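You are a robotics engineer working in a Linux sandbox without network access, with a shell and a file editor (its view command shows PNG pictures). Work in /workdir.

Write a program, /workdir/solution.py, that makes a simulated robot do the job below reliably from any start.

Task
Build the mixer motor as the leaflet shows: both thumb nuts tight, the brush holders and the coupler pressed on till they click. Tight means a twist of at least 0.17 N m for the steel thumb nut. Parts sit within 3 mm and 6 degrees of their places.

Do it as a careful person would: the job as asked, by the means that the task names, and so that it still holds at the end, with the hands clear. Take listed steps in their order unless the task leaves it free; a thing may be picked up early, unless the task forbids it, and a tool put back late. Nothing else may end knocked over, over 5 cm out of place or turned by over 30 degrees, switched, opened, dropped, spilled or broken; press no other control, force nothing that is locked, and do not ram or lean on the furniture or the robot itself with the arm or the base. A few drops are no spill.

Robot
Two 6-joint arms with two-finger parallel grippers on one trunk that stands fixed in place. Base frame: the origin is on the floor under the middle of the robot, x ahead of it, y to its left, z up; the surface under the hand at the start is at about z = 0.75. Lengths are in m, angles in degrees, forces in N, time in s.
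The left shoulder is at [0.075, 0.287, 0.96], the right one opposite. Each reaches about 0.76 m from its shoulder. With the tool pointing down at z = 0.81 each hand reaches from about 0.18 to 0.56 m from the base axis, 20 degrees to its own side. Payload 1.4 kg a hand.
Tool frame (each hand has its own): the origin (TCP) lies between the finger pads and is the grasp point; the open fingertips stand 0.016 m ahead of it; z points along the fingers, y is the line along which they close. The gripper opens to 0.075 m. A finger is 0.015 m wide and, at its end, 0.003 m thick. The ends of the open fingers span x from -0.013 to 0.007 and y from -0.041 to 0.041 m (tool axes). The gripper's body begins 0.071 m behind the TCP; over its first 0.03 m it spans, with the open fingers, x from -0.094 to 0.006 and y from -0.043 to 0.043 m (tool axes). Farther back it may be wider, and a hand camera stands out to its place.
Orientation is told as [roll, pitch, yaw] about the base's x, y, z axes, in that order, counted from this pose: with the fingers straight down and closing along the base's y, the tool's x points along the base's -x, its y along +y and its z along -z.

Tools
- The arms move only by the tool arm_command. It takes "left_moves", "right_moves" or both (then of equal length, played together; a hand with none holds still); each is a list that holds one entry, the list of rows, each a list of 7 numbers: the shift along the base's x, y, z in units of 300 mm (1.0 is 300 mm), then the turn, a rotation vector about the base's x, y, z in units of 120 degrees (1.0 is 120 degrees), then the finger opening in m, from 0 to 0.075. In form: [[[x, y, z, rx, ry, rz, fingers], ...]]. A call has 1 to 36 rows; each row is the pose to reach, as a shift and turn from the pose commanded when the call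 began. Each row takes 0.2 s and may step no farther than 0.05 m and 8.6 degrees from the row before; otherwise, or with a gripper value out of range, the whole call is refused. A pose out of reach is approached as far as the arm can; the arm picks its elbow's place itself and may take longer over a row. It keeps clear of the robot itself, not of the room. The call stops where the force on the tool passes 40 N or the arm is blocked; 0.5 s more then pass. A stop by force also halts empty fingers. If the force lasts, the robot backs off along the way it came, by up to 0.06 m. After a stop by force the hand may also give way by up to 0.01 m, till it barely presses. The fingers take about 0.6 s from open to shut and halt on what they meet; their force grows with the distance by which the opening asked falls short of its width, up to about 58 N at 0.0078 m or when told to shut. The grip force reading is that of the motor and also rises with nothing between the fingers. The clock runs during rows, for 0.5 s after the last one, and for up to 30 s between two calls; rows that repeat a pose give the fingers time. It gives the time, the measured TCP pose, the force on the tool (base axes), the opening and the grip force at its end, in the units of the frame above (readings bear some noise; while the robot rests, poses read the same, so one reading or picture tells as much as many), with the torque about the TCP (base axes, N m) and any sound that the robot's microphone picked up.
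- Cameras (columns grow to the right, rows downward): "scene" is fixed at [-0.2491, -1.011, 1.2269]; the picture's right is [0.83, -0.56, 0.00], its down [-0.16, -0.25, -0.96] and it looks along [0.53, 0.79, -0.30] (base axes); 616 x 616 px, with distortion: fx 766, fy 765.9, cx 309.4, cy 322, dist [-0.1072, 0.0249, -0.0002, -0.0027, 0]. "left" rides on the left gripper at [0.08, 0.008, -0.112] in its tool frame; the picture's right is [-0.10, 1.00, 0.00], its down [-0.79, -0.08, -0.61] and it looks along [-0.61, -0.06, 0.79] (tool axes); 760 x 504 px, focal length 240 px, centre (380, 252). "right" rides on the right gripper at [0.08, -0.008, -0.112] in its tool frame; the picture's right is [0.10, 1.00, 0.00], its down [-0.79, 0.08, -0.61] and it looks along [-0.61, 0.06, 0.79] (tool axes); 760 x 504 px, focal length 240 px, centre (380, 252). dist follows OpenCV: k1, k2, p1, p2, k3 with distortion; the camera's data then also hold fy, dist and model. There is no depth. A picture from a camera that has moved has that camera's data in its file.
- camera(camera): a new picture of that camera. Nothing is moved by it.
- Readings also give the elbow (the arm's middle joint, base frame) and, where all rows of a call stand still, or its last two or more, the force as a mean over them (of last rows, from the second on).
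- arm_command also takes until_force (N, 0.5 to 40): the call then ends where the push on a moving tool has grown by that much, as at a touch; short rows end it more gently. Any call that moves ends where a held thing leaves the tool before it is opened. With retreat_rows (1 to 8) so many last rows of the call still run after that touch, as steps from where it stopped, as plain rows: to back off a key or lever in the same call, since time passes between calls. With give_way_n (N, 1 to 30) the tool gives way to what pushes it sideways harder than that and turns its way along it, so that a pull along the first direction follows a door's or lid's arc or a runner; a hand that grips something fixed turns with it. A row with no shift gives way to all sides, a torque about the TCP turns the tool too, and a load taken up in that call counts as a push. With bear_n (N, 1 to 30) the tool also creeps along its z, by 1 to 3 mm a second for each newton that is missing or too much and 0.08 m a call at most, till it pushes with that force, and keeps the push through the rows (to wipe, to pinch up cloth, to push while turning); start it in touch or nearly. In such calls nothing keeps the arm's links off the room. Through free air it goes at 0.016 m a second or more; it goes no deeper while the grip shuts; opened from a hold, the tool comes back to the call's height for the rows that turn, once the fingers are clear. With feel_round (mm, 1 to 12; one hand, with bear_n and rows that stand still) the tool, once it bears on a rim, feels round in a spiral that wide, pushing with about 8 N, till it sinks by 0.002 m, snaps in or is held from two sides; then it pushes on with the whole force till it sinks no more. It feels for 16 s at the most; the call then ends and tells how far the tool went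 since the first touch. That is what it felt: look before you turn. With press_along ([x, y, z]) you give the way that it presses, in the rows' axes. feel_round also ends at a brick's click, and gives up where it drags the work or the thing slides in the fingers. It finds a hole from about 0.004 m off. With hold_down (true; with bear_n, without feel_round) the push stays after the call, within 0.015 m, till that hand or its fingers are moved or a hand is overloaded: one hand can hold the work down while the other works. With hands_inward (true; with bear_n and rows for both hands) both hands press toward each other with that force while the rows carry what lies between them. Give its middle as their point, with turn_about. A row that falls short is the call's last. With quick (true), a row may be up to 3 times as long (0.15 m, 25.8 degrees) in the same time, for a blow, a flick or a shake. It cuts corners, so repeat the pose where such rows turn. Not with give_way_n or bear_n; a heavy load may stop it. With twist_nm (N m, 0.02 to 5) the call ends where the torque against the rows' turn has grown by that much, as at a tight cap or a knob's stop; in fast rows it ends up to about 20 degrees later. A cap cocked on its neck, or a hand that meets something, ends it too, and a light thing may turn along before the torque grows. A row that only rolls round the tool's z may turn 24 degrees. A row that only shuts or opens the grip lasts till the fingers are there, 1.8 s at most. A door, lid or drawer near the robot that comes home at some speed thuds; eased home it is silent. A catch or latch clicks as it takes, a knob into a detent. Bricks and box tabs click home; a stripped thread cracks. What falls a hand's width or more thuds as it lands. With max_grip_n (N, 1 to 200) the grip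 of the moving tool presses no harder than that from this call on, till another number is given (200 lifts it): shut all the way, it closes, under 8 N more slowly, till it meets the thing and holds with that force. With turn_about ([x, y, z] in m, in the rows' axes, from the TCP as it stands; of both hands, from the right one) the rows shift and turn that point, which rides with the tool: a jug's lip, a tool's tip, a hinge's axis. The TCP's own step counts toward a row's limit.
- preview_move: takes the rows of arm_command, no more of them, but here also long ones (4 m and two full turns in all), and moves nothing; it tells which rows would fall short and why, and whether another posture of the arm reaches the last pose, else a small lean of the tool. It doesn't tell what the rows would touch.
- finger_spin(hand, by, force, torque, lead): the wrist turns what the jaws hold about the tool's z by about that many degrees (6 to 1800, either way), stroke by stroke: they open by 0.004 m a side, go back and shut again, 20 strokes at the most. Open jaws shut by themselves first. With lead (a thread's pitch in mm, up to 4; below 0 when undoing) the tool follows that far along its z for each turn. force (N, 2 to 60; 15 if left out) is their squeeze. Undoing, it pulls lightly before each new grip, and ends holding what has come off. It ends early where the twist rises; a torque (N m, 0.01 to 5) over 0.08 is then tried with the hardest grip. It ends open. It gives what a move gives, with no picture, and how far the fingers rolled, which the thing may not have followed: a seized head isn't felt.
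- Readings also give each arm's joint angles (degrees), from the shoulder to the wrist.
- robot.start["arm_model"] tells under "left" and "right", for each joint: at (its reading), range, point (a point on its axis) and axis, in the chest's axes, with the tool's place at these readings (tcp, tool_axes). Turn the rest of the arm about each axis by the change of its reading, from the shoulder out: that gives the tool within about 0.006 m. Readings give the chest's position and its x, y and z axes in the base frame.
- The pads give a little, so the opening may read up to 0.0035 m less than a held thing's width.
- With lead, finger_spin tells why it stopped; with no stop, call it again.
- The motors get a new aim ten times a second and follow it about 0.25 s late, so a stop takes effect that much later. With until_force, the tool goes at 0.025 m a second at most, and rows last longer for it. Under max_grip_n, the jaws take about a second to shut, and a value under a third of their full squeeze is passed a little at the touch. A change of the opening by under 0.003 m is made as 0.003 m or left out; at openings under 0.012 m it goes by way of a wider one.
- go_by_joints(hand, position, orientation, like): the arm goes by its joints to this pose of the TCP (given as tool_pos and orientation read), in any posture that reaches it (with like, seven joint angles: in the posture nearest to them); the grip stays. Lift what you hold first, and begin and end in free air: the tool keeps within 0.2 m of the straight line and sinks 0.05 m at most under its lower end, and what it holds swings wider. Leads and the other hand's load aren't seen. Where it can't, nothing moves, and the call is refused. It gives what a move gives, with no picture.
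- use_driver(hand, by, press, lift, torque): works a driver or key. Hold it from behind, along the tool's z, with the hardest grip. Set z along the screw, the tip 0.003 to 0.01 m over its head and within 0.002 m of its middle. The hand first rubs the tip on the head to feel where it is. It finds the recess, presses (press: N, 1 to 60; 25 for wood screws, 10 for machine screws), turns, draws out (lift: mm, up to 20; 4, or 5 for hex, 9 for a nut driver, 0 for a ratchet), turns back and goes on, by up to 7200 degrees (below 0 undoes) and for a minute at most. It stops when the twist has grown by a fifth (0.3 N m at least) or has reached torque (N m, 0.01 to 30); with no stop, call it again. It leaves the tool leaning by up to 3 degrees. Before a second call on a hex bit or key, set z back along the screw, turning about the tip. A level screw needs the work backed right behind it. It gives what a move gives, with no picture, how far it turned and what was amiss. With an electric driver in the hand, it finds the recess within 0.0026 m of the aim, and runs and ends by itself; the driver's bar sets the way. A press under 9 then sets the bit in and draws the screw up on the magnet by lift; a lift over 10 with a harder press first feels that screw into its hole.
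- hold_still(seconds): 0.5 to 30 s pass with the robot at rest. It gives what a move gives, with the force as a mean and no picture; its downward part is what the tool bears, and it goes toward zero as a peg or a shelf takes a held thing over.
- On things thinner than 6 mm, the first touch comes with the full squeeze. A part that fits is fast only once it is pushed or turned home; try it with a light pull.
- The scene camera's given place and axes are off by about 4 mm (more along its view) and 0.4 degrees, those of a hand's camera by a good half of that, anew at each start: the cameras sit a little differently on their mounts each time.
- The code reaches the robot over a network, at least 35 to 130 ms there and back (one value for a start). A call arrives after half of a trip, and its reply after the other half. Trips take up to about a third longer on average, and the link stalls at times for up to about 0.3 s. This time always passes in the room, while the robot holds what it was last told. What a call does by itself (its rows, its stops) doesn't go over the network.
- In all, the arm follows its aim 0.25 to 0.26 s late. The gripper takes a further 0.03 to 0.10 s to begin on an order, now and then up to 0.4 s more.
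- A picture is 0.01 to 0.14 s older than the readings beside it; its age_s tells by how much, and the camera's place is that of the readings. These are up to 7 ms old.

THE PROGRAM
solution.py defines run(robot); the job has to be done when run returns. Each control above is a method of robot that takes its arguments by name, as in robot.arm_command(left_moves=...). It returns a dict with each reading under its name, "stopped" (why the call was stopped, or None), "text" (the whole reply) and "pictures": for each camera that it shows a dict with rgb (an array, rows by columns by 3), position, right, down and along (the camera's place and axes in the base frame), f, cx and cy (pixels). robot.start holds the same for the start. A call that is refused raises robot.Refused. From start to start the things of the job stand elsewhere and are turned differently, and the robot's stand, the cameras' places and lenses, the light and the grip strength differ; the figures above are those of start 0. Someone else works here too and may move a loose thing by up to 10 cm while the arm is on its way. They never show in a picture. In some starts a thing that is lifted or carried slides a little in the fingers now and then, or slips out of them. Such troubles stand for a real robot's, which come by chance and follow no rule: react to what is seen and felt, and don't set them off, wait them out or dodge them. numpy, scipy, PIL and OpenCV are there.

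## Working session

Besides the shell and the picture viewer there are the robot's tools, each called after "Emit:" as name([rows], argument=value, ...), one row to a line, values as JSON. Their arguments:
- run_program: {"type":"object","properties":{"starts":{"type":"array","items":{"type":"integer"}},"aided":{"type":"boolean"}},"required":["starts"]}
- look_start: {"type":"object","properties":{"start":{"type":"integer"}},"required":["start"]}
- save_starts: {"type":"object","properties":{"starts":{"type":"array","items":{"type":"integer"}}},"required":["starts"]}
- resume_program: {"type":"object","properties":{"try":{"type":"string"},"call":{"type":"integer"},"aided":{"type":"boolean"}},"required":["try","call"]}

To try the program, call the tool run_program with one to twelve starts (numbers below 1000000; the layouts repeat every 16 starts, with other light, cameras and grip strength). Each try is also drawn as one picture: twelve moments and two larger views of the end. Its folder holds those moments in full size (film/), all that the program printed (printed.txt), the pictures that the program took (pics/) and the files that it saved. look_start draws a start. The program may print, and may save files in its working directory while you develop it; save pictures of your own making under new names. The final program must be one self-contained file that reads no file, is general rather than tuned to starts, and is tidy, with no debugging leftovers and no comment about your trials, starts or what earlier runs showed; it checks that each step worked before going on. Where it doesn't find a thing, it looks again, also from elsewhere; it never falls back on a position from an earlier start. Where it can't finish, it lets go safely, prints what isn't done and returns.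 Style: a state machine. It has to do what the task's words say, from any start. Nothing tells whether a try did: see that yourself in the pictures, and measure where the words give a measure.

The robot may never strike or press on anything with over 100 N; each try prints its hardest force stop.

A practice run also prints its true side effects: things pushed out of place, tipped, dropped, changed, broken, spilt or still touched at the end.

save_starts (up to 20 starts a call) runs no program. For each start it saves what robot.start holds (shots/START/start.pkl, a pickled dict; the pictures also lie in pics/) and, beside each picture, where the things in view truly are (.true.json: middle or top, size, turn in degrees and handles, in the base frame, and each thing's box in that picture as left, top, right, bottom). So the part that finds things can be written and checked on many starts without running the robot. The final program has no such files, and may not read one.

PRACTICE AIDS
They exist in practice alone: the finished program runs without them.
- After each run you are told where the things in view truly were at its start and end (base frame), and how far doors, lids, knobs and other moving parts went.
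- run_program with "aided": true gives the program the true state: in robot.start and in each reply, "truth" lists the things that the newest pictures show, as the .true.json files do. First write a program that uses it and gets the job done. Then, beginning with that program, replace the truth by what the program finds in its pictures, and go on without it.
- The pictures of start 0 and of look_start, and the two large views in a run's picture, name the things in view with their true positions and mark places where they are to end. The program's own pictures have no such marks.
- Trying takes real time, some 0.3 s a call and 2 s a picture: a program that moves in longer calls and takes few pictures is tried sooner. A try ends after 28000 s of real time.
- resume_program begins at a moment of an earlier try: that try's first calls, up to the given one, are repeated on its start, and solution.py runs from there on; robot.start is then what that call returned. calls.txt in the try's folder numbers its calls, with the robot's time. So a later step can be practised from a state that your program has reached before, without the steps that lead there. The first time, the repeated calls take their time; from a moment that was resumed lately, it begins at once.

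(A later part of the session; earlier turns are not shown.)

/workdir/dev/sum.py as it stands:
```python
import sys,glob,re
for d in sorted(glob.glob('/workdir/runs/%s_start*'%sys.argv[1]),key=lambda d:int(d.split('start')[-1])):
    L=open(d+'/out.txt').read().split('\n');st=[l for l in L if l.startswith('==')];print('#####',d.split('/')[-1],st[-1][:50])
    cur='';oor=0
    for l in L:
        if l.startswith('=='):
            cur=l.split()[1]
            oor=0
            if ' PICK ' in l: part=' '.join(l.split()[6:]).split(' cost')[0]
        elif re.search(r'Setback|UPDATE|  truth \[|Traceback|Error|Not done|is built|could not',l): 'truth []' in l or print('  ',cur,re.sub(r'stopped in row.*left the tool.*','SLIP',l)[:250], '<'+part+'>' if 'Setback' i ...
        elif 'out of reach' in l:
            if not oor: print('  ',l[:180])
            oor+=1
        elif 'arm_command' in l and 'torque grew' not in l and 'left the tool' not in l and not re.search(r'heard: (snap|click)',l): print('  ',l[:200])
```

Emit:
run_program(starts=[55,56,57,59,60,61,62,63], aided=true)

```text
start 55: the program ran to its end; ended at 1365 s after 877 calls; force stops 0; side effects: none; picture: runs/030_start55/film.png
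truly, at the start (base frame, m): motor frame middle [0.367, -0.063, 0.804], turned 41.0 degrees; ball bearing middle [0.404, 0.313, 0.755], turned -7.0 degrees; ball bearing middle [0.45, 0.12, 0.755], turned 18.0 degrees; long brass pillar middle [0.308, 0.069, 0.769], turned -54.0 degrees; short blue pillar middle [0.29, -0.353, 0.76], turned 157.0 degrees; long brass pillar middle [0.454, -0.316, 0.769], turned 35.0 degrees; short blue pillar middle [0.34, -0.274, 0.76], turned 137.0 degrees; stator middle [0.338, 0.144, 0.766], turned -163.0 degrees; armature middle [0.309, -0.203, 0.811], turned 16.0 degrees; bearing bridge middle [0.208, -0.029, 0.756], turned 43.0 degrees; cooling fan middle [0.196, 0.13, 0.759], turned -66.0 degrees; brush holder middle [0.45, -0.246, 0.758], turned -165.0 degrees; steel thumb nut middle [0.452, -0.194, 0.757], turned 95.0 degrees; brush holder middle [0.314, -0.473, 0.758], turned -68.0 degrees; steel thumb nut middle [0.253, -0.227, 0.757], turned 34.0 degrees; black coupler middle [0.431, 0.177, 0.759], turned 72.0 degrees
truly, at the end (base frame, m): motor frame middle [0.366, -0.063, 0.804], turned 41.0 degrees; ball bearing middle [0.366, -0.063, 0.855], turned 120.0 degrees; ball bearing middle [0.366, -0.063, 0.774], turned -15.0 degrees; long brass pillar middle [0.336, -0.089, 0.783], turned -83.0 degrees; short blue pillar middle [0.336, -0.088, 0.832], turned 87.0 degrees; stator middle [0.366, -0.062, 0.812], turned -139.0 degrees; armature middle [0.365, -0.063, 0.83], turned 42.0 degrees; bearing bridge middle [0.366, -0.063, 0.848], turned 40.0 degrees; cooling fan middle [0.365, -0.062, 0.869], turned -51.0 degrees; brush holder middle [0.348, -0.042, 0.783], turned -139.0 degrees; steel thumb nut middle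 [0.336, -0.089, 0.857], turned -11.0 degrees; brush holder middle [0.385, -0.084, 0.783], turned -139.0 degrees; steel thumb nut middle [0.396, -0.036, 0.857], turned 163.0 degrees; black coupler middle [0.366, -0.062, 0.888], turned 48.0 degrees; peg board middle [0.395, -0.275, 0.761], turned -90.0 degrees; casing middle [0.462, 0.54, 0.759], turned -95.0 degrees
end State.END left 0 t 1365.0 calls 877 real 1970

start 56: the program ran to its end; ended at 1015 s after 685 calls; force stops 0; side effects: none; picture: runs/030_start56/film.png
truly, at the start (base frame, m): motor frame middle [0.457, 0.093, 0.804], turned -1.0 degrees; ball bearing middle [0.275, 0.144, 0.755], turned -81.0 degrees; ball bearing middle [0.277, 0.278, 0.755], turned 145.0 degrees; long brass pillar middle [0.363, -0.06, 0.769], turned -92.0 degrees; short blue pillar middle [0.355, 0.11, 0.76], turned 33.0 degrees; long brass pillar middle [0.319, -0.1, 0.769], turned 34.0 degrees; short blue pillar middle [0.454, -0.043, 0.76], turned -79.0 degrees; stator middle [0.498, 0.392, 0.766], turned -62.0 degrees; armature middle [0.381, -0.111, 0.811], turned 146.0 degrees; bearing bridge middle [0.384, 0.237, 0.756], turned -113.0 degrees; cooling fan middle [0.486, 0.278, 0.759], turned -78.0 degrees; brush holder middle [0.317, 0.038, 0.758], turned -142.0 degrees; steel thumb nut middle [0.512, -0.343, 0.757], turned 37.0 degrees; brush holder middle [0.551, -0.188, 0.758], turned -178.0 degrees; steel thumb nut middle [0.398, 0.01, 0.757], turned 118.0 degrees; black coupler middle [0.343, 0.394, 0.759], turned 19.0 degrees
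truly, at the end (base frame, m): motor frame middle [0.38, 0.03, 0.804], turned 22.0 degrees; ball bearing middle [0.38, 0.03, 0.774], turned -110.0 degrees; ball bearing middle [0.277, 0.278, 0.755], turned 145.0 degrees; long brass pillar middle [0.418, 0.045, 0.783], turned -78.0 degrees; short blue pillar middle [0.344, 0.015, 0.832], turned 19.0 degrees; long brass pillar middle [0.344, 0.015, 0.783], turned 39.0 degrees; short blue pillar middle [0.418, 0.045, 0.832], turned 135.0 degrees; stator middle [0.38, 0.03, 0.812], turned -158.0 degrees; armature middle [0.38, 0.03, 0.829], turned -167.0 degrees; bearing bridge middle [0.381, 0.029, 0.848], turned -158.0 degrees; cooling fan middle [0.486, 0.278, 0.759], turned -78.0 degrees; brush holder middle [0.391, 0.004, 0.783], turned 22.0 degrees; steel thumb nut middle [0.512, -0.343, 0.757], turned 37.0 degrees; steel thumb nut middle [0.418, 0.045, 0.86], turned -154.0 degrees; black coupler middle [0.343, 0.394, 0.759], turned 19.0 degrees; peg board middle [0.495, -0.175, 0.761], turned -90.0 degrees
end State.END left 5 t 1015.1 calls 685 real 1371

start 57: the program ran to its end; ended at 1373 s after 912 calls; force stops 0; side effects: none; picture: runs/030_start57/film.png
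truly, at the start (base frame, m): motor frame middle [0.525, -0.003, 0.804], turned 180.0 degrees; ball bearing middle [0.41, -0.077, 0.755], turned 44.0 degrees; ball bearing middle [0.38, 0.135, 0.755], turned -65.0 degrees; long brass pillar middle [0.615, -0.352, 0.769], turned 138.0 degrees; short blue pillar middle [0.407, -0.023, 0.76], turned -90.0 degrees; long brass pillar middle [0.479, -0.365, 0.769], turned 57.0 degrees; short blue pillar middle [0.34, -0.064, 0.76], turned -29.0 degrees; stator middle [0.354, 0.395, 0.766], turned 14.0 degrees; armature middle [0.348, -0.205, 0.811], turned -38.0 degrees; bearing bridge middle [0.54, 0.269, 0.756], turned -104.0 degrees; cooling fan middle [0.373, 0.274, 0.759], turned -12.0 degrees; brush holder middle [0.512, 0.086, 0.758], turned -17.0 degrees; steel thumb nut middle [0.475, -0.292, 0.757], turned -76.0 degrees; brush holder middle [0.584, 0.132, 0.758], turned -46.0 degrees; steel thumb nut middle [0.604, -0.237, 0.757], turned -1.0 degrees; black coupler middle [0.594, 0.37, 0.759], turned 50.0 degrees
truly, at the end (base frame, m): motor frame middle [0.411, 0.059, 0.804], turned -160.0 degrees; ball bearing middle [0.41, 0.059, 0.855], turned -72.0 degrees; short blue pillar middle [0.374, 0.046, 0.832], turned -93.0 degrees; long brass pillar middle [0.374, 0.046, 0.783], turned 104.0 degrees; stator middle [0.411, 0.059, 0.812], turned 20.0 degrees; bearing bridge middle [0.41, 0.059, 0.848], turned -161.0 degrees; cooling fan middle [0.411, 0.059, 0.869], turned -6.0 degrees; brush holder middle [0.401, 0.085, 0.782], turned 20.0 degrees; steel thumb nut middle [0.449, 0.073, 0.857], turned -27.0 degrees; brush holder middle [0.42, 0.033, 0.783], turned 20.0 degrees; steel thumb nut middle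 [0.373, 0.045, 0.857], turned -86.0 degrees; black coupler middle [0.41, 0.059, 0.888], turned -6.0 degrees
end State.END left 0 t 1373.1 calls 912 real 1972

start 59: the program ran to its end; ended at 1395 s after 926 calls; force stops 0; side effects: none; picture: runs/030_start59/film.png
truly, at the start (base frame, m): motor frame middle [0.502, -0.035, 0.804], turned 82.0 degrees; ball bearing middle [0.32, -0.027, 0.755], turned -135.0 degrees; ball bearing middle [0.411, -0.019, 0.755], turned 130.0 degrees; long brass pillar middle [0.369, -0.422, 0.769], turned 37.0 degrees; short blue pillar middle [0.506, -0.377, 0.76], turned -49.0 degrees; long brass pillar middle [0.339, -0.085, 0.769], turned 83.0 degrees; short blue pillar middle [0.363, -0.305, 0.76], turned -158.0 degrees; stator middle [0.47, 0.129, 0.766], turned -1.0 degrees; armature middle [0.417, -0.265, 0.811], turned 33.0 degrees; bearing bridge middle [0.279, -0.151, 0.756], turned -95.0 degrees; cooling fan middle [0.488, 0.221, 0.759], turned 92.0 degrees; brush holder middle [0.36, 0.083, 0.758], turned 69.0 degrees; steel thumb nut middle [0.387, -0.095, 0.757], turned -3.0 degrees; brush holder middle [0.376, -0.194, 0.758], turned 8.0 degrees; steel thumb nut middle [0.574, -0.265, 0.757], turned -71.0 degrees; black coupler middle [0.376, 0.218, 0.759], turned -81.0 degrees
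truly, at the end (base frame, m): motor frame middle [0.392, 0.026, 0.804], turned 58.0 degrees; ball bearing middle [0.392, 0.026, 0.855], turned -25.0 degrees; ball bearing middle [0.392, 0.025, 0.774], turned -73.0 degrees; long brass pillar middle [0.371, -0.008, 0.783], turned 63.0 degrees; short blue pillar middle [0.371, -0.008, 0.832], turned -140.0 degrees; stator middle [0.391, 0.026, 0.812], turned 58.0 degrees; armature middle [0.392, 0.025, 0.829], turned 82.0 degrees; bearing bridge middle [0.392, 0.026, 0.848], turned -123.0 degrees; cooling fan middle [0.392, 0.026, 0.869], turned 53.0 degrees; brush holder middle [0.368, 0.041, 0.782], turned 58.0 degrees; steel thumb nut middle [0.37, -0.008, 0.857], turned 97.0 degrees; brush holder middle [0.415, 0.011, 0.783], turned -122.0 degrees; steel thumb nut middle [0.413, 0.059, 0.857], turned 21.0 degrees; black coupler middle [0.392, 0.025, 0.888], turned -30.0 degrees; peg board middle [0.495, -0.225, 0.761], turned -90.0 degrees; casing middle [0.562, 0.59, 0.759], turned -95.0 degrees
end State.END left 0 t 1395.1 calls 926 real 2074

start 60: the program ran to its end; ended at 1491 s after 981 calls; force stops 0; side effects: none; picture: runs/030_start60/film.png
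truly, at the start (base frame, m): motor frame middle [0.516, 0.033, 0.804], turned -153.0 degrees; ball bearing middle [0.404, 0.051, 0.755], turned -144.0 degrees; ball bearing middle [0.348, 0.275, 0.755], turned -97.0 degrees; long brass pillar middle [0.385, -0.009, 0.769], turned 49.0 degrees; short blue pillar middle [0.579, -0.261, 0.76], turned -44.0 degrees; long brass pillar middle [0.509, -0.08, 0.777], turned 103.0 degrees; short blue pillar middle [0.579, -0.181, 0.76], turned 61.0 degrees; stator middle [0.473, 0.186, 0.766], turned 31.0 degrees; armature middle [0.46, -0.269, 0.811], turned 105.0 degrees; bearing bridge middle [0.446, 0.285, 0.756], turned -162.0 degrees; cooling fan middle [0.549, 0.303, 0.759], turned 7.0 degrees; brush holder middle [0.59, -0.341, 0.758], turned 163.0 degrees; steel thumb nut middle [0.336, -0.008, 0.757], turned -71.0 degrees; brush holder middle [0.378, -0.316, 0.758], turned 91.0 degrees; steel thumb nut middle [0.372, -0.098, 0.757], turned 129.0 degrees; black coupler middle [0.36, 0.113, 0.759], turned -62.0 degrees
truly, at the end (base frame, m): motor frame middle [0.401, 0.029, 0.804], turned -123.0 degrees; ball bearing middle [0.4, 0.03, 0.774], turned -51.0 degrees; ball bearing middle [0.401, 0.03, 0.855], turned -93.0 degrees; long brass pillar middle [0.379, -0.004, 0.783], turned 36.0 degrees; short blue pillar middle [0.379, -0.004, 0.832], turned -13.0 degrees; long brass pillar middle [0.423, 0.063, 0.783], turned 111.0 degrees; short blue pillar middle [0.423, 0.063, 0.832], turned 123.0 degrees; stator middle [0.4, 0.03, 0.812], turned 57.0 degrees; armature middle [0.401, 0.03, 0.829], turned 166.0 degrees; bearing bridge middle [0.402, 0.03, 0.848], turned -123.0 degrees; cooling fan middle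 [0.401, 0.03, 0.869], turned -3.0 degrees; steel thumb nut middle [0.379, -0.004, 0.857], turned -180.0 degrees; brush holder middle [0.377, 0.045, 0.783], turned 57.0 degrees; steel thumb nut middle [0.422, 0.063, 0.857], turned -40.0 degrees; black coupler middle [0.401, 0.03, 0.888], turned 70.0 degrees
end State.END left 0 t 1491.3 calls 981 real 2178

start 61: the program ran to its end; ended at 1324 s after 777 calls; force stops 0; side effects: none; picture: runs/030_start61/film.png
truly, at the start (base frame, m): motor frame middle [0.419, 0.102, 0.804], turned -96.0 degrees; ball bearing middle [0.259, 0.059, 0.755], turned 102.0 degrees; ball bearing middle [0.313, 0.04, 0.755], turned -39.0 degrees; long brass pillar middle [0.51, 0.135, 0.769], turned 95.0 degrees; short blue pillar middle [0.326, 0.25, 0.76], turned -145.0 degrees; long brass pillar middle [0.504, 0.049, 0.769], turned 107.0 degrees; short blue pillar middle [0.495, -0.328, 0.76], turned -175.0 degrees; stator middle [0.208, 0.166, 0.766], turned -143.0 degrees; armature middle [0.375, -0.057, 0.811], turned -110.0 degrees; bearing bridge middle [0.384, 0.269, 0.756], turned -93.0 degrees; cooling fan middle [0.304, 0.326, 0.759], turned -160.0 degrees; brush holder middle [0.393, -0.268, 0.758], turned 15.0 degrees; steel thumb nut middle [0.233, -0.128, 0.757], turned 45.0 degrees; brush holder middle [0.249, -0.288, 0.758], turned -100.0 degrees; steel thumb nut middle [0.509, -0.142, 0.757], turned -73.0 degrees; black coupler middle [0.296, 0.125, 0.759], turned -178.0 degrees
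truly, at the end (base frame, m): motor frame middle [0.37, 0.064, 0.804], turned -119.0 degrees; ball bearing middle [0.37, 0.063, 0.855], turned 95.0 degrees; ball bearing middle [0.37, 0.063, 0.774], turned 115.0 degrees; long brass pillar middle [0.39, 0.098, 0.783], turned 122.0 degrees; short blue pillar middle [0.351, 0.028, 0.832], turned 147.0 degrees; long brass pillar middle [0.351, 0.029, 0.783], turned 127.0 degrees; short blue pillar middle [0.39, 0.098, 0.832], turned 159.0 degrees; stator middle [0.37, 0.064, 0.812], turned -119.0 degrees; armature middle [0.37, 0.063, 0.829], turned -111.0 degrees; bearing bridge middle [0.371, 0.063, 0.848], turned -119.0 degrees; cooling fan middle [0.37, 0.064, 0.869], turned -176.0 degrees; brush holder middle [0.395, 0.05, 0.782], turned -118.0 degrees; steel thumb nut middle [0.351, 0.029, 0.857], turned -29.0 degrees; brush holder middle [0.346, 0.077, 0.782], turned 61.0 degrees; steel thumb nut middle [0.389, 0.099, 0.857], turned -63.0 degrees; black coupler middle [0.37, 0.063, 0.888], turned 179.0 degrees
end State.END left 0 t 1324.2 calls 777 real 1973

start 62: the program ran to its end; ended at 1501 s after 1066 calls; force stops 0; side effects: none; picture: runs/030_start62/film.png
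truly, at the start (base frame, m): motor frame middle [0.495, 0.077, 0.804], turned 29.0 degrees; ball bearing middle [0.44, 0.366, 0.755], turned -9.0 degrees; ball bearing middle [0.363, 0.405, 0.755], turned -134.0 degrees; long brass pillar middle [0.342, 0.038, 0.769], turned 152.0 degrees; short blue pillar middle [0.476, -0.244, 0.76], turned 31.0 degrees; long brass pillar middle [0.508, -0.312, 0.769], turned -40.0 degrees; short blue pillar middle [0.486, -0.15, 0.76], turned -46.0 degrees; stator middle [0.568, 0.231, 0.766], turned -81.0 degrees; armature middle [0.35, -0.147, 0.811], turned 31.0 degrees; bearing bridge middle [0.449, 0.267, 0.756], turned 122.0 degrees; cooling fan middle [0.548, 0.372, 0.759], turned -32.0 degrees; brush holder middle [0.442, -0.031, 0.758], turned -58.0 degrees; steel thumb nut middle [0.353, 0.151, 0.757], turned 155.0 degrees; brush holder middle [0.602, -0.075, 0.758], turned 53.0 degrees; steel thumb nut middle [0.412, -0.262, 0.757], turned -131.0 degrees; black coupler middle [0.617, 0.451, 0.759], turned 157.0 degrees
truly, at the end (base frame, m): motor frame middle [0.404, 0.019, 0.804], turned 53.0 degrees; long brass pillar middle [0.429, 0.051, 0.783], turned 179.0 degrees; long brass pillar middle [0.381, -0.012, 0.783], turned -45.0 degrees; short blue pillar middle [0.429, 0.052, 0.832], turned 24.0 degrees; stator middle [0.405, 0.02, 0.812], turned -127.0 degrees; bearing bridge middle [0.405, 0.02, 0.848], turned 52.0 degrees; cooling fan middle [0.404, 0.02, 0.869], turned -11.0 degrees; brush holder middle [0.427, 0.003, 0.782], turned -127.0 degrees; steel thumb nut middle [0.38, -0.013, 0.857], turned -135.0 degrees; brush holder middle [0.382, 0.036, 0.782], turned 52.0 degrees; steel thumb nut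 middle [0.429, 0.051, 0.857], turned 156.0 degrees; black coupler middle [0.404, 0.02, 0.888], turned 92.0 degrees
end State.END left 0 t 1500.7 calls 1066 real 2280

start 63: the program ran to its end; ended at 1299 s after 742 calls; force stops 1, the hardest at 42 N; side effects: none; picture: runs/030_start63/film.png
truly, at the start (base frame, m): motor frame middle [0.28, -0.198, 0.804], turned -135.0 degrees; ball bearing middle [0.535, 0.158, 0.755], turned 96.0 degrees; ball bearing middle [0.494, 0.209, 0.755], turned -37.0 degrees; long brass pillar middle [0.353, 0.037, 0.769], turned -39.0 degrees; short blue pillar middle [0.405, 0.015, 0.76], turned -28.0 degrees; long brass pillar middle [0.385, -0.221, 0.769], turned 151.0 degrees; short blue pillar middle [0.495, 0.035, 0.76], turned 178.0 degrees; stator middle [0.503, 0.321, 0.766], turned 24.0 degrees; armature middle [0.354, -0.02, 0.811], turned 76.0 degrees; bearing bridge middle [0.373, 0.251, 0.756], turned 161.0 degrees; cooling fan middle [0.367, 0.453, 0.759], turned 108.0 degrees; brush holder middle [0.505, 0.094, 0.758], turned 147.0 degrees; steel thumb nut middle [0.55, -0.149, 0.757], turned -103.0 degrees; brush holder middle [0.272, 0.058, 0.758], turned -53.0 degrees; steel thumb nut middle [0.542, 0.008, 0.757], turned -146.0 degrees; black coupler middle [0.411, 0.161, 0.759], turned -159.0 degrees
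truly, at the end (base frame, m): motor frame middle [0.319, -0.165, 0.804], turned -132.0 degrees; ball bearing middle [0.319, -0.165, 0.855], turned 41.0 degrees; ball bearing middle [0.319, -0.165, 0.774], turned 28.0 degrees; long brass pillar middle [0.293, -0.194, 0.783], turned -45.0 degrees; short blue pillar middle [0.346, -0.134, 0.832], turned -37.0 degrees; long brass pillar middle [0.346, -0.135, 0.783], turned 138.0 degrees; short blue pillar middle [0.292, -0.194, 0.832], turned 166.0 degrees; stator middle [0.319, -0.164, 0.812], turned 48.0 degrees; armature middle [0.319, -0.165, 0.829], turned 74.0 degrees; bearing bridge middle [0.319, -0.165, 0.848], turned -132.0 degrees; cooling fan middle [0.319, -0.165, 0.869], turned 56.0 degrees; brush holder middle [0.274, -0.175, 0.772], turned -123.0 degrees; steel thumb nut middle [0.346, -0.135, 0.857], turned 88.0 degrees; brush holder middle [0.34, -0.183, 0.783], turned 48.0 degrees; steel thumb nut middle [0.293, -0.195, 0.857], turned -91.0 degrees; black coupler middle [0.319, -0.165, 0.888], turned 96.0 degrees
end State.END left 0 t 1298.6 calls 742 real 1955
```

```bash
cd /workdir; python3 dev/sum.py 030 | cut -c1-260 | head -80; tail -60 runs/030_start56/out.txt | cut -c1-260
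```

```text
##### 030_start55 == #874 FINISH t=1358 real=1966 cpu=97 
   #811 Setback in PICK: the fan is not where it was <fan right pitch -4 pinch 0>
   #816    #826 UPDATE lost [] found [('fan', array([0.2 , 0.13, 0.76]), (0, 0))] missing [] 
   #874 The motor is built. 
##### 030_start56 == #679 FINISH t=1008 real=1364 cpu=87 
   #488 Setback in TIGHTEN: the left hand has no proper hold <thumb nut left pitch 0 pinch 0>
   #522 Setback in TIGHTEN: the left hand has no proper hold <thumb nut left pitch 0 pinch 0>
   #551 Setback in TIGHTEN: the left hand has no proper hold <thumb nut left pitch 0 pinch 0>
   #581 Setback in TIGHTEN: the left hand has no proper hold <thumb nut left pitch 0 pinch 0>
   #614 Setback in TIGHTEN: the left hand has no proper hold <thumb nut left pitch 0 pinch 0>
   #645 Setback in TIGHTEN: the left hand has no proper hold <thumb nut left pitch 0 pinch 0>
   #672 Setback in TIGHTEN: the left hand has no proper hold <thumb nut left pitch 0 pinch 0>
   #679 Not done: thumb nut, thumb nut, bearing, fan, coupler 
##### 030_start57 == #909 FINISH t=1368 real=1969 cpu=72 
   #812 Setback in PICK: the bearing is not where it was <bearing left pitch 0 pinch 0>
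   #822    #830 UPDATE lost [] found [('bearing', array([0.42, 0.21, 0.76]), (0, 0))] missing [] 
   #909 The motor is built. 
##### 030_start59 == #923 FINISH t=1390 real=2069 cpu=71 
   #923 The motor is built. 
##### 030_start60 == #978 FINISH t=1485 real=2175 cpu=78 
      #424 arm_command {} stopped in row 8 (left hand): the arm was blocked; the commanded pose is now the measured one ['stops so far: 1', 'stopped in row 8 (left hand): the arm was blocked; the command
      #425 arm_command {} None ['stops so far: 1']
      #427 arm_command {} None ['stops so far: 1']
      #429 arm_command {} None ['stops so far: 1']
      #431 arm_command {} None ['stops so far: 1']
      #433 arm_command {} None ['stops so far: 1']
      #435 arm_command {} None ['stops so far: 1']
      #437 arm_command {} None ['stops so far: 1']
      #438 arm_command {} None ['stops so far: 1']
      #440 arm_command {} None ['stops so far: 1']
      #441 arm_command {} None ['stops so far: 1']
      #443 arm_command {} None ['stops so far: 1']
      #444 arm_command {} None ['stops so far: 1']
      #445 arm_command {} None ['stops so far: 1']
      #446 arm_command {} None ['stops so far: 1']
      #447 arm_command {} None ['stops so far: 1']
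      #448 arm_command {} None ['stops so far: 1']
      #449 arm_command {} None ['stops so far: 1']
      #451 arm_command {} None ['stops so far: 1']
      #453 arm_command {} None ['stops so far: 1']
      #455 arm_command {} None ['stops so far: 1']
      #457 arm_command {} None ['stops so far: 1']
      #458 arm_command {} None ['stops so far: 1']
      #460 arm_command {} None ['stops so far: 1']
      #462 arm_command {} None ['stops so far: 1']
      #463 arm_command {} None ['stops so far: 1']
      #464 arm_command {} None ['stops so far: 1']
      #465 arm_command {} None ['stops so far: 1']
      #466 arm_command {} None ['stops so far: 1']
      #467 arm_command {} None ['stops so far: 1']
      #468 arm_command {} None ['stops so far: 1']
      #469 arm_command {} None ['stops so far: 1']
      #471 arm_command {} None ['stops so far: 1']
      #472 arm_command {} None ['stops so far: 1']
      #473 arm_command {} None ['stops so far: 1']
      #475 arm_command {} None ['stops so far: 1']
      #477 arm_command {} None ['stops so far: 1']
      #479 arm_command {} None ['stops so far: 1']
      #480 arm_command {} None ['stops so far: 1']
      #482 arm_command {} None ['stops so far: 1']
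      #483 arm_command {} None ['stops so far: 1']
      #485 arm_command {} None ['stops so far: 1']
      #486 arm_command {} None ['stops so far: 1']
      #487 arm_command {} None ['stops so far: 1']
      #488 arm_command {} None ['stops so far: 1']
      #489 arm_command {} None ['stops so far: 1']
      #490 arm_command {} None ['stops so far: 1']
      #491 arm_command {} None ['stops so far: 1']
      #492 arm_command {} None ['stops so far: 1']
      #493 arm_command {} None ['stops so far: 1']
      #495 arm_command {} None ['stops so far: 1']
      #497 arm_command {} None ['stops so far: 1']
      #499 arm_command {} None ['stops so far: 1']
      #501 arm_command {} None ['stops so far: 1']
      #503 arm_command {} None ['stops so far: 1']
      #505 arm_command {} None ['stops so far: 1']
      #507 arm_command {} None ['stops so far: 1']
      #509 arm_command {} None ['stops so far: 1']
      #511 arm_command {} None ['stops so far: 1']
      #513 arm_command {} None ['stops so far: 1']
   #606 FITTED thumb nut 5 match 0.49 [0.01 0.52 3.08]  nut (39.9 0.0 z0 104.0) t0 y-87
== #606 REGRIP t=887 real=1207 cpu=82 
   #608 motor match 0.41 shift [ 0.26  0.93 -0.94  0.17 -0.25  0.03] part at None None
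   #609 arrive miss [ 0.32  1.02 -1.47  0.25  0.05  0.19]
   #612 arrive miss [-0.59 -0.04 -0.56 -0.04  0.12  0.17]
   #613 fingers 16.0 -> 23.5 57.5
   #613 TAKEN miss [-1.   -0.56 -0.09  0.07  0.08 -0.22] truth-est [-1.21  0.11  1.95]
== #613 INSERT t=897 real=1213 cpu=83 
   #614 load match 0.44 shift [-1.11  0.2  -1.39 -0.    0.22  0.  ] truth-est [-1.29 -1.04  0.56]
   #614 motor match 0.34 shift [ 0.71 -0.09  0.78 -0.05  0.15 -0.07] part at [-40.28  -0.4  103.4 ]  nut (39.9 0.0 z0 104.0) t0 y-87
== #614 TIGHTEN t=897 real=1214 cpu=83 
   #620 arm_command {} stopped in row 1 (left hand): the held thing left the tool; the commanded pose is now the measured one ['stopped in row 1 (left hand): the held thing left the tool; the commanded pose is now the measured one']
Setback in TIGHTEN: the left hand has no proper hold
== #621 RECOVER t=914 real=1245 cpu=83 
== #621 RELEASE t=914 real=1245 cpu=83 
   #622 fingers 35.0 -> 34.7 0.0
   #624 motor match 0.38 shift [-1.07 -0.66 -0.26 -0.02 -0.21 -0.45] part at None None
   #624 FITTED thumb nut 1 match 0.44 [ 0.05 -0.04  4.68]  nut (40.9 -0.3 z0 104.0) t0 y136
   TRUTH frame [0.38, 0.03] 22.0 t0: nut (40.9 -0.3 z0 104.0) t0 y136
== #624 CHECK t=916 real=1247 cpu=83 
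   #634 UNSETTLED look 3
   #638 UNSETTLED look 3
   #638 FITTED thumb nut 5 match 0.49 [0.02 0.36 2.93]  nut (40.9 -0.3 z0 104.0) t0 y136
== #638 REGRIP t=936 real=1265 cpu=84 
   #640 motor match 0.41 shift [ 0.8   0.76 -0.56  0.12 -0.09 -0.04] part at None None
   #641 arrive miss [ 0.69  0.29 -1.77  0.14 -0.03 -0.02]
   #643 arrive miss [-0.02  0.41 -0.47  0.26  0.04 -0.11]
   #644 fingers 16.0 -> 23.5 58.0
   #644 TAKEN miss [0.07 0.12 0.37 0.04 0.   0.08] truth-est [-0.19 -0.07  2.03]
== #644 INSERT t=945 real=1272 cpu=85 
   #645 load match 0.57 shift [-0.44  0.21 -0.77  0.01 -0.43  0.  ] truth-est [-0.08 -0.5   1.26]
   #645 motor match 0.33 shift [ 0.23 -0.04 -0.21 -0.06 -0.29  0.06] part at [-40.29   0.08 103.34]  nut (40.9 -0.3 z0 104.0) t0 y136
== #645 TIGHTEN t=945 real=1273 cpu=85 
Setback in TIGHTEN: the left hand has no proper hold
== #652 RECOVER t=962 real=1306 cpu=85 
== #652 RELEASE t=962 real=1306 cpu=85 
   #653 fingers 35.0 -> 34.7 0.2
   #655 motor match 0.41 shift [-0.79 -0.49  0.45  0.19  0.08 -0.23] part at None None
   #655 FITTED thumb nut 1 match 0.43 [ 0.1  -0.12  4.36]  nut (40.9 -0.3 z0 103.0) t0 y-22
   TRUTH frame [0.38, 0.03] 22.0 t0: nut (40.9 -0.3 z0 103.0) t0 y-22
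== #655 CHECK t=963 real=1311 cpu=85 
   #665 FITTED thumb nut 5 match 0.46 [-0.34  0.26  2.79]  nut (40.9 -0.3 z0 103.0) t0 y-22
== #665 REGRIP t=982 real=1327 cpu=86 
   #667 motor match 0.43 shift [ 0.06  0.03 -0.61  0.25 -0.08 -0.03] part at None None
   #668 arrive miss [-0.05 -0.02 -1.93  0.09  0.07 -0.1 ]
   #670 arrive miss [-0.25  0.1   0.24  0.11  0.17 -0.09]
   #671 fingers 16.0 -> 23.1 57.2
   #671 TAKEN miss [-0.37 -0.    0.36  0.07 -0.03 -0.2 ] truth-est [0.26 0.84 1.14]
== #671 INSERT t=990 real=1334 cpu=86 
   #672 load match 0.51 shift [-0.63  0.21 -0.86  0.01 -0.04 -0.  ] truth-est [0.31 0.18 0.28]
   #672 motor match 0.35 shift [ 0.36  0.26 -0.35 -0.12 -0.09  0.31] part at [-40.46   0.41 103.58]  nut (40.9 -0.3 z0 103.0) t0 y-22
== #672 TIGHTEN t=990 real=1335 cpu=87 
Setback in TIGHTEN: the left hand has no proper hold
== #679 FINISH t=1008 real=1364 cpu=87 
   #680 fingers 35.0 -> 35.4 0.4
   #682 motor match 0.43 shift [-0.76 -0.9   1.31  0.25 -0.02 -0.55] part at None None
   #682 FITTED thumb nut 1 match 0.41 [ 0.01 -0.11  4.04]  nut (40.9 -0.3 z0 103.0) t0 y-176
   #683 work () at 153.00778210997396 miss [ 0.53 -0.37  1.27 -0.19 -0.36 -0.03] F [-0.8  0.3 -0.2]
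   #684 work () at 168.37080116723678 miss [ 0.52 -0.99  3.02 -0.33 -0.53 -0.05] F [-0.6 -0.4 -1.9]
Not done: thumb nut, thumb nut, bearing, fan, couplerTraceback (most recent call last):
  File "/workdir/dev/sum.py", line 14, in <module>
    elif 'arm_command' in l and 'torque grew' not in l and 'left the tool' not in l and not re.search(r'heard: (snap|click)',l): print('  ',l[:200])
                                                                                                                                 ~~~~~^^^^^^^^^^^^^^
BrokenPipeError: [Errno 32] Broken pipe
```

```bash
cd /workdir; cat src/m_job.py
```

```text
# ---------------------------------------------------------------- the job

IN_HAND = np.array([0.7, 0.4, 0.9, 0.3, 1.5, 0.3])      # how far a held part may have shifted, in the tool's axes
ON_MOTOR = np.array([0.7, 0.7, 3, 1.5, 1.5, 3])
SLIDES = steps_grid([0], [-0.7, 0, 0.7], either_way(7.5, 0.75) + 3, [0], either_way(24, 3), [0])
SEEK_RADII = (2.0, 2.5, 3.0, 3.5, 2.5, 4.0, 3.0, 4.5)   # mm, one for each try at a hole
PUSHES = (9, 15, 21, 27, 33)                            # N
TIGHT = 0.31            # N m as read, well over 0.17 N m and the wrist's own friction
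PATIENCE = 12           # setbacks at one step before giving up


class State(Enum):
    SURVEY = auto()
    FIND = auto()
    PLAN = auto()
    HAUL = auto()
    PICK = auto()
    BRING = auto()
    SET_DOWN = auto()
    INSERT = auto()
    TIGHTEN = auto()
    RELEASE = auto()
    CHECK = auto()
    REGRIP = auto()
    RECOVER = auto()
    FINISH = auto()
    END = auto()


class Job:
    """The state machine: each state is a method that returns the next state."""

    def __init__(self, robot):
        self.robot = robot
        self.calibrations = {name: Calibration(name) for name in SIDES}
        self.hands = {name: Hand(robot, name, self.calibrations) for name in SIDES}
        self.hand = self.hands["left"]      # the one that is not parked
        self.world = self.hauling = self.move = None
        self.goal = None                    # the tool pose that the hand is making for
        self.spin = self.stroke = None      # how the part is turned on its seat; for a nut, the angles of a stroke
        self.offset = None                  # how far from its seat the part was seen
        self.placed = False                 # the part is on the motor, but not yet seen to be home
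        self.fastened = False               # it has clicked, or is tight
        self.doubt = None                   # a place where things may not be as they are thought to be
        self.stages = [list(stage) for stage in STAGES]
        self.setbacks = self.plans = self.hauls = 0
        self.state = State.SURVEY

    @property
    def step(self):
        return self.move.target.step

    @property
    def seated(self):
        """The part in work as it will sit on the motor."""
        return Thing(self.step.kind, self.world.motor.pose @ self.step.pose() @ self.spin)

    @property
    def least_match(self):
        """The more often things have gone wrong, the fainter the likeness that is followed up."""
        return max(FOUND - 0.02 * self.setbacks, FAINT)

    def advance(self):
        try:
            self.state = getattr(self, self.state.name.lower())()
        except (Setback, self.robot.Refused) as trouble:
            print(f"Setback in {self.state.name}: {trouble}")
            self.setbacks += 1
            self.state = State.RECOVER if self.setbacks <= PATIENCE else State.FINISH

    # ------------------------------------------------------------ getting about

    def travel(self, goal):
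        hand, arm = self.hand, self.hand.calibration
        bulk = Bulk(max(hand.width, hand.opening), hand.load)
        hand.follow(route(arm, hand.joints, arm.joints_for(goal), self.world.cloud(), bulk))

    def use(self, name):
        if self.hand.name != name:
            self.travel(parking(self.hand.name))
        self.hand = self.hands[name]
        return self.hand

    def top_near(self, place):
        """The height of the highest thing round a place."""
        cloud = np.vstack([thing.skin for thing in self.world.everything()])
        return cloud[length(cloud[:, :2] - place[:2]) < 0.07, 2].max(initial=BENCH + 0.03)

    def back_off(self):
        """Straight up, till the hand and its load are over what stands around. Tells whether they came free."""
        hand, start = self.hand, self.hand.tool
        rise = self.top_near(start[:3, 3]) + 0.015 - BENCH - Bulk(hand.width, hand.load).height(start)
        if rise > 0:
            hand.work_to(shifted(start, 0.022 * UP), pace=0.008)
            if hand.load and gap(start, hand.tool)[2] < 0.01:
                hand.work_to(start, pace=0.008)
                return False
            hand.work_to(shifted(start, max(rise, 0.022) * UP), pace=0.012)
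        return True

    # ------------------------------------------------------------ looking

    def look_round(self, place=None):
        """Views of a place from several sides, or of the whole bench. A hand that holds a part takes them all."""
        load = self.hand.load
        arms = [self.hand.calibration] if load else list(self.calibrations.values())
        height = 0.9 + 0.003 * self.setbacks
        hang = max(load.skin[:, 2].max() - 0.016, 0) if load else 0
        if place is None:
            viewpoints = [(arm.hand, lifted(arm, survey_pose(arm.hand, *spot, height + 0.02), height + hang))
                          for arm in arms for spot in SURVEY]
        else:
            viewpoints = close_ups(arms, place, max(height, self.top_near(place) + 0.035) + hang)
        views = []
        for name, T in viewpoints:
            if Bulk(self.hands[name].width, load).clearance(T[None], self.world.cloud())[0] > 0.015:
                self.use(name)
                self.travel(T)
                views.append(self.hand.look())
        return views

    def see_load(self, view):
        """Corrects how the part sits in the fingers, also after it has slid."""
        hand, others, axes = self.hand, self.world.everything(), view.tool[:3, :3]
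        if not hand.grips:
            raise Setback(f"the {hand.load.kind.name} has left the fingers")
        kind, last, gripped = hand.load.kind, view.tool @ hand.load.pose, view.tool @ hand.gripped
        seen, fits = sightings(Thing(kind, last), [view], others), []
        slid = best_of(view.tool @ nudged(np.eye(4), SLIDES) @ hand.gripped, seen) if seen else last
        for start, expected, handicap in ((last, gripped, 0), (slid, gripped, 0.05), (slid, slid, 0.3)):
            held = Thing(kind, start)
            match = refine(held, sightings(held, [view], others), IN_HAND, expected=expected, axes=axes)
            fits.append((match - handicap, held.pose, expected))
        match, *poses = max(fits, key=lambda fit: fit[0])
        hand.load.pose, hand.gripped = inverse(view.tool) @ poses
        return match

    def see_motor(self, view):
        motor, part = self.world.motor, [self.hand.held] if self.hand.load else [self.seated] if self.placed else []
        match = see_again(motor, view, self.world.things + part, (4, 16), self.least_match)
        if not match:
            self.doubt = motor.middle
            raise Setback("the motor is not where it was")
        return match

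    def see_work(self):
        view = self.hand.look()
        self.see_load(view)
        self.see_motor(view)

    def see_placed(self, views):
        """Looks for the part on its way down to the seat. Tells how well it shows there."""
        step, motor, others, part = self.step, self.world.motor, self.world.everything(), self.seated
        seat, rises = part.pose, np.arange(-1, step.gates[0] - step.seat[2] + 2)
        seen = sightings(part, views, others)
        if not seen:
            return 0.0
        part.pose = best_of(shifted(seat, rises[:, None] * MM * UP), seen)
        match = refine(part, sightings(part, views, others), ON_MOTOR)
        self.offset = gap(seat, part.pose)[:3] @ motor.pose[:3, :3]
        return match * (0.4 + 0.6 * colour_fit(part, views, others))

    # ------------------------------------------------------------ finding and planning

    def survey(self):
        for hand in self.hands.values():
            if hand.read[2, 3] < 0.95:
                hand.glide(shifted(hand.tool, (0.96 - hand.read[2, 3]) * UP), 0.03)
            hand.opening = 0.03
            hand.follow([joints_for(hand.name, parking(hand.name))])
        views = []
        for name, hand in self.hands.items():
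            for spot in SURVEY:
                hand.follow([joints_for(name, survey_pose(name, *spot, 0.93 + 0.003 * self.setbacks))], 0.045)
                views.append(hand.look())
            hand.follow([joints_for(name, parking(name))])
        spots, equations = calibrate_by_spots(views, self.calibrations)
        things = search(lacking([]), views, [])
        if not any(thing.kind is FRAME for thing in things):
            raise Setback("the frame is not in sight")
        calibrate_by_things(views, self.calibrations, things, equations)
        things += search(lacking([thing.kind for thing in things]), views, things, any_rest=True)
        self.world = World(things, spots, self.calibrations)
        return State.FIND if self.world.missing() else State.PLAN

    def find(self):
        """Looks round the doubtful place, then over the whole bench if something is still missing."""
        world, busy = self.world, self.placed or self.hand.load
        in_work = [self.move.source.thing.kind] if busy else []
        views = [] if self.doubt is None else self.look_round(self.doubt)
        if views:
            world.update(views, bounds(self.doubt[None], 0.15), in_work, FOUND)
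        self.doubt = None
        if set(world.missing(in_work)) - {BOARD} or self.setbacks % 4 == 3:
            views = self.look_round()
            if views:
                world.update(views, WORK_AREA, in_work, self.least_match)
        return State.CHECK if self.placed else State.PLAN

    def plan(self):
        self.plans, self.goal = self.plans + 1, None
        if not self.stages or self.plans > 2 * PATIENCE:
            return State.FINISH
        world, steps = self.world, self.stages[0]
        if self.hand.load:
            wanted = self.hand.load.kind is steps[0].kind and not self.hauling
            source = self.move.source.keep(self.move.choice)
            self.move = wanted and plan_toward(steps, source, world) or self.plan_letting_go()
            return State.BRING
        parts = [thing for thing in world.things if thing.kind is steps[0].kind]
        if not parts:
            raise Setback(f"no {steps[0].kind.name} is in sight")
        self.hauling = plan_haul(world) if not world.fitted and self.hauls < 3 else None
        if self.hauling and not self.hauling.clearing:
            return State.HAUL
        move = self.hauling.clearing if self.hauling else plan_step(steps, parts, world)
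        if not move and world.drop_guard(parts[0]):
            return State.PLAN
        self.move = move or first_of(plan_room(steps, part, world) for part in parts)
        if not self.move:
            self.doubt = parts[0].middle
            raise Setback(f"no grasp brings the {steps[0].kind.name} to its place")
        return State.PICK

    def plan_letting_go(self):
        """A carry of the held part to a free place, else back to where it was taken."""
        source = self.move.source.keep(self.move.choice)
        return plan_aside(source, self.world) or replace(self.move, target=source)

    # ------------------------------------------------------------ work on the bench

    def haul(self):
        """Slides the frame over the bench by one of its sockets."""
        hauling, motor, hand = self.hauling, self.world.motor, self.use(self.hauling.hand)
        on_frame, width = inverse(motor.pose) @ hauling.tool, PINCHES[FRAME][0].width * MM
        self.hauls, self.goal = self.hauls + 1, hauling.tool
        self.travel(lifted(hand.calibration, hauling.tool, BENCH + 0.135))
        self.see_motor(hand.look())
        hand.set_fingers(width + 2 * RELEASE_GAP)
        self.travel(shifted(motor.pose @ on_frame, 0.025 * UP))
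        self.see_motor(hand.look())
        hand.arrive(shifted(motor.pose @ on_frame, 0.019 * UP), 1.5 * MM)
        hand.arrive(motor.pose @ on_frame)
        hand.grip(width)
        try:
            hand.drag(hauling.goal @ on_frame)
        finally:
            motor.pose = Thing(FRAME, hand.tool @ inverse(on_frame)).settled
            hand.set_fingers(width + 2 * RELEASE_GAP)
        hand.glide(shifted(hand.tool, 0.03 * UP))
        self.see_motor(hand.look())
        self.back_off()
        return State.PLAN

    def pick(self):
        hand, source, things = self.use(self.move.hand), self.move.source, self.world.things
        thing, self.goal = source.thing, source.tool_for(self.move.choice, hand.tool)
        on_thing, self.doubt = inverse(thing.pose) @ self.goal, thing.middle
        self.travel(shifted(self.goal, source.rise * UP))
        if not see_again(thing, hand.look(), self.world.everything(thing), (3, 8), self.least_match):
            things.remove(thing)
            raise Setback(f"the {thing.kind.name} is not where it was")
        self.take(thing.pose @ on_thing, source.rise, source.finger_gap)
        things.remove(thing)
        self.doubt, self.fastened = None, False
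        hand.glide(shifted(thing.pose @ on_thing, source.rise * UP))
        return State.BRING

    def take(self, tool, rise, finger_gap):
        """Comes down on the part and grips it. A hold that is too high or too low is taken anew."""
        hand, grasp = self.hand, self.move.grasp
        opening = hand.opening = min(grasp.width + 2 * finger_gap, WIDEST)
        hand.arrive(shifted(tool, (rise - 0.008) * UP), 2 * MM, 2)
        hand.glide(shifted(tool, 0.004 * UP), 0.01)
        for attempt in range(3):
            if attempt:
                hand.set_fingers(opening)
            hand.arrive(tool)
            hand.grip(grasp.width)
            if abs(gap(hand.tool, tool)[2]) < grasp.pinch.slack * MM:
                break
        miss = gap(np.eye(4), inverse(hand.tool) @ tool) * [1, 0, 1, 0, 1, 0]       # the pads set the rest right
        hand.gripped = nudged(np.eye(4), miss) @ inverse(grasp.tool)
        hand.load = Thing(self.move.source.thing.kind, hand.gripped)

    def bring(self):
        """Carries the part to over its seat, or over a place on the bench."""
        hand, move, step, motor = self.hand, self.move, self.step, self.world.motor
        self.goal = move.target.tool_for(move.choice, hand.tool)
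        place = self.goal @ inverse(move.grasp.tool)
        if not step:
            self.travel(shifted(place @ inverse(hand.load.pose), move.target.rise * UP))
            return State.SET_DOWN
        self.spin = pose((inverse(motor.pose) @ place)[:3, :3])
        if step.kind is NUT:
            self.stroke = longest_stroke(hand.calibration, motor.pose @ step.pose(), move.grasp, move.target.cloud)
            self.spin = pose(about("z", self.stroke[0]))
        self.travel(self.tool_at(step.top))
        return State.INSERT

    def set_down(self):
        hand, target, grasp = self.hand, self.move.target, self.move.grasp
        self.see_load(hand.look())
        tool = self.goal @ inverse(grasp.tool) @ inverse(hand.load.pose)
        for height in (target.rise - 0.012, 0.012, 0.004, 0.0, -0.0015):
            hand.glide(shifted(tool, height * UP))
        thing = replace(target.thing, pose=target.thing.settled)
        hand.load, self.doubt = None, thing.middle
        hand.set_fingers(grasp.width + 2 * target.finger_gap)
        hand.glide(shifted(tool, target.rise * UP))
        self.goal = None
        if not see_again(thing, hand.look(), self.world.everything(), (4, 9), self.least_match):
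            raise Setback(f"the {thing.kind.name} is not where it was put")
        self.world.things.append(thing)
        self.doubt = None
        return State.PLAN

    # ------------------------------------------------------------ work on the motor

    def tool_at(self, height):
        """The tool's pose with the held part at this height over its seat's place."""
        return self.world.motor.pose @ self.step.pose(height) @ self.spin @ inverse(self.hand.load.pose)

    def height(self):
        return (inverse(self.world.motor.pose) @ self.hand.held.pose)[2, 3] / MM

    def off_axis(self):
        """The shift that would bring the held part over its seat."""
        return gap(self.hand.tool, self.tool_at(self.height()))[:3] * [1, 1, 0]

    def insert(self):
        hand, step = self.hand, self.step
        self.see_work()
        for gate in step.gates:
            self.pass_gate(gate)
        if step.kind is NUT:
            return State.TIGHTEN
        for radius in () if step.kind in CLICKING else (0, 2, 3):
            if self.height() > step.bottom + 1 + radius / 2:
                hand.work_to(self.tool_at(step.bottom - 2 - 2 * radius), radius * MM, 5 * MM, 1 + 2 * radius)
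                self.see_work()
        return State.RELEASE

    def is_past(self, gate, attempt):
        """Whether the part has found its way at a gate. The more tries have failed, the less its height is trusted."""
        depth, bite = gate - self.height(), self.step.bite if gate == self.step.gates[-1] else 4
        return depth > 4 or depth > bite - 0.4 * attempt and length(self.off_axis()) < 1.6 * MM

    def pass_gate(self, gate):
        """Lowers the part in small circles till it finds its way; each try allows for the drift of the last."""
        hand, step, drift = self.hand, self.step, np.zeros(3)
        for attempt, radius in enumerate(SEEK_RADII):
            if attempt or not self.is_past(gate, 0):
                if self.height() > step.gates[0] + 8:
                    hand.arrive(self.tool_at(gate + 7), 1.5 * MM)
                else:
                    hand.work_to(self.tool_at(gate + 5), pace=5 * MM)
                self.see_work()
                hand.work_to(shifted(self.tool_at(max(gate - 8, step.bottom - 4)), drift), radius * MM, linger=5)
                self.see_work()
            drift = np.clip(drift + 0.7 * self.off_axis(), -5 * MM, 5 * MM)
            if self.is_past(gate, attempt) and (step.kind not in CLICKING or self.press()):
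                return
        raise Setback(f"the {step.kind.name} does not go in")

    def press(self):
        """Pushes ever harder on the held part. Tells whether it went home."""
        hand, seat, clicks = self.hand, self.step.seat[2], self.hand.clicks
        hand.work_to(self.tool_at(seat - 6), 2 * MM, 2 * MM, 2)
        for force in PUSHES:
            if hand.clicks == clicks:
                hand.push(self.tool_at(seat), hand.load.pose[:3, 3], force)
        hand.work_to(self.tool_at(self.height() - 3), pace=6 * MM)
        self.placed = self.fastened = hand.clicks > clicks
        self.see_work()
        self.placed = self.fastened = hand.clicks > clicks or self.height() < seat + 1
        return self.fastened

    def tighten(self):
        """Spins the nut down stroke by stroke; once the twist has risen, goes on in steps and reads it."""
        hand, yaws, width = self.hand, self.stroke, self.move.grasp.width
        tools = round_stud(self.world.motor.pose @ self.step.pose(), yaws, self.move.grasp)
        rise, press = (self.height() - self.step.seat[2]) * MM, 4 * MM * (yaws[1:] > yaws[-3])
        self.placed, snug = True, False

        def wind(poses, rises=0.0, **options):
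            return hand.send(shifted(hand.as_read(poses), np.multiply.outer(rises + hand.lag[2], UP)), **options)

        for _ in np.arange(0, 4000, yaws[0] - yaws[-1]):
            if snug:
                twists = [0]
                for tool in tools[1:12]:
                    if np.mean(twists[-2:]) <= TIGHT:
                        wind(np.array([tool] * 4))
                        twists.append(hand.twist)
                self.fastened = np.mean(twists[-2:]) > TIGHT or np.mean(twists[-4:]) > 0.85 * TIGHT      # or the pads slip
                if self.fastened:
                    return State.RELEASE
                snug = np.mean(twists[-4:]) > 0.5 * TIGHT
            else:
                snug = not wind(tools[1:], rise - press, twist_nm=0.2)
            rise = 0
            hand.set_fingers(width + 2 * RELEASE_GAP)
            wind(tools[np.argmin(length(gap(hand.tool, tools)[:, 3:]))::-1])
            hand.lag[2] = np.clip(hand.lag[2] + 0.5 * gap(hand.tool, tools[0])[2], -8 * MM, 8 * MM)
            hand.grip(width)
        raise Setback("the nut does not tighten")

    def release(self):
        hand = self.hand
        hand.load, self.placed = None, True
        hand.set_fingers(self.move.grasp.width + 2 * self.step.finger_gap)
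        hand.glide(shifted(hand.tool, min(self.move.target.rise, 0.05) * UP))
        view = hand.look()
        self.see_motor(view)
        seen = self.see_placed([view]) > FOUND
        return self.tick_off() if self.is_home(seen) else State.CHECK

    def check(self):
        """Looks at the part from several sides."""
        world = self.world
        views = self.look_round(world.motor.middle)
        relocate(world.motor, views, world.things + [self.seated], 3)
        seen = self.see_placed(views) > FOUND
        if self.is_home(seen):
            return self.tick_off()
        if not seen:
            self.placed, self.doubt = False, world.motor.middle
            raise Setback(f"the {self.step.kind.name} is not on the motor")
        self.setbacks += 1
        return State.REGRIP if self.setbacks <= PATIENCE else State.FINISH

    def is_home(self, seen):
        if self.step.kind in CLICKING:
            return self.fastened
        return seen and self.offset[2] < 3.2 * MM and (self.fastened or self.step.kind is not NUT)

    def tick_off(self):
        self.world.add_fitted(Thing(self.step.kind, self.step.pose()))
        self.world.shunned.clear()
        self.stages[0].remove(self.step)
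        self.stages = [stage for stage in self.stages if stage]
        self.setbacks, self.plans, self.placed = 0, 0, False
        return State.PLAN

    def regrip(self):
        """Takes hold again of a part that is on the motor, but not home."""
        hand, step, motor = self.use(self.move.hand), self.step, self.world.motor
        on_motor = shifted(step.pose() @ self.spin, self.offset) @ self.move.grasp.tool
        rise = max((step.top - step.seat[2]) * MM - self.offset[2], 0.02)
        self.travel(shifted(motor.pose @ on_motor, rise * UP))
        self.see_motor(hand.look())
        self.take(motor.pose @ on_motor, rise, step.finger_gap)
        self.placed, self.fastened = step.kind is NUT, False
        return State.INSERT

    # ------------------------------------------------------------ after a setback, and at the end

    def recover(self):
        hand = self.hand
        if self.world is None:
            return State.SURVEY
        if hand.load and self.placed:
            return State.RELEASE
        over_seat = bool(hand.load and self.step and self.spin is not None and length(self.off_axis()) < 0.015)
        if hand.load and not hand.grips:
            self.placed, self.doubt = over_seat, None if over_seat else hand.held.middle
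            hand.load = None
        elif self.goal is not None:
            self.world.shunned.append(self.goal)
        self.goal = None
        return State.RELEASE if not self.back_off() and over_seat else State.FIND

    def let_go(self):
        if self.hand.load and self.placed:
            self.release()
        elif self.hand.load and self.hand.grips:
            self.back_off()
            self.move = self.plan_letting_go()
            self.bring()
            self.set_down()

    def park(self):
        self.back_off()
        self.travel(parking(self.hand.name))

    def finish(self):
        for action in (self.let_go, self.park) if self.world else ():
            try:
                action()
            except (Setback, self.robot.Refused) as trouble:
                print(f"Setback in FINISH: {trouble}")
        left = [step.kind.name for stage in self.stages for step in stage]
        print("Not done: " + ", ".join(left) if left else "The motor is built.")
        return State.END


def run(robot):
    job = Job(robot)
    while job.state is not State.END:
        job.advance()
```

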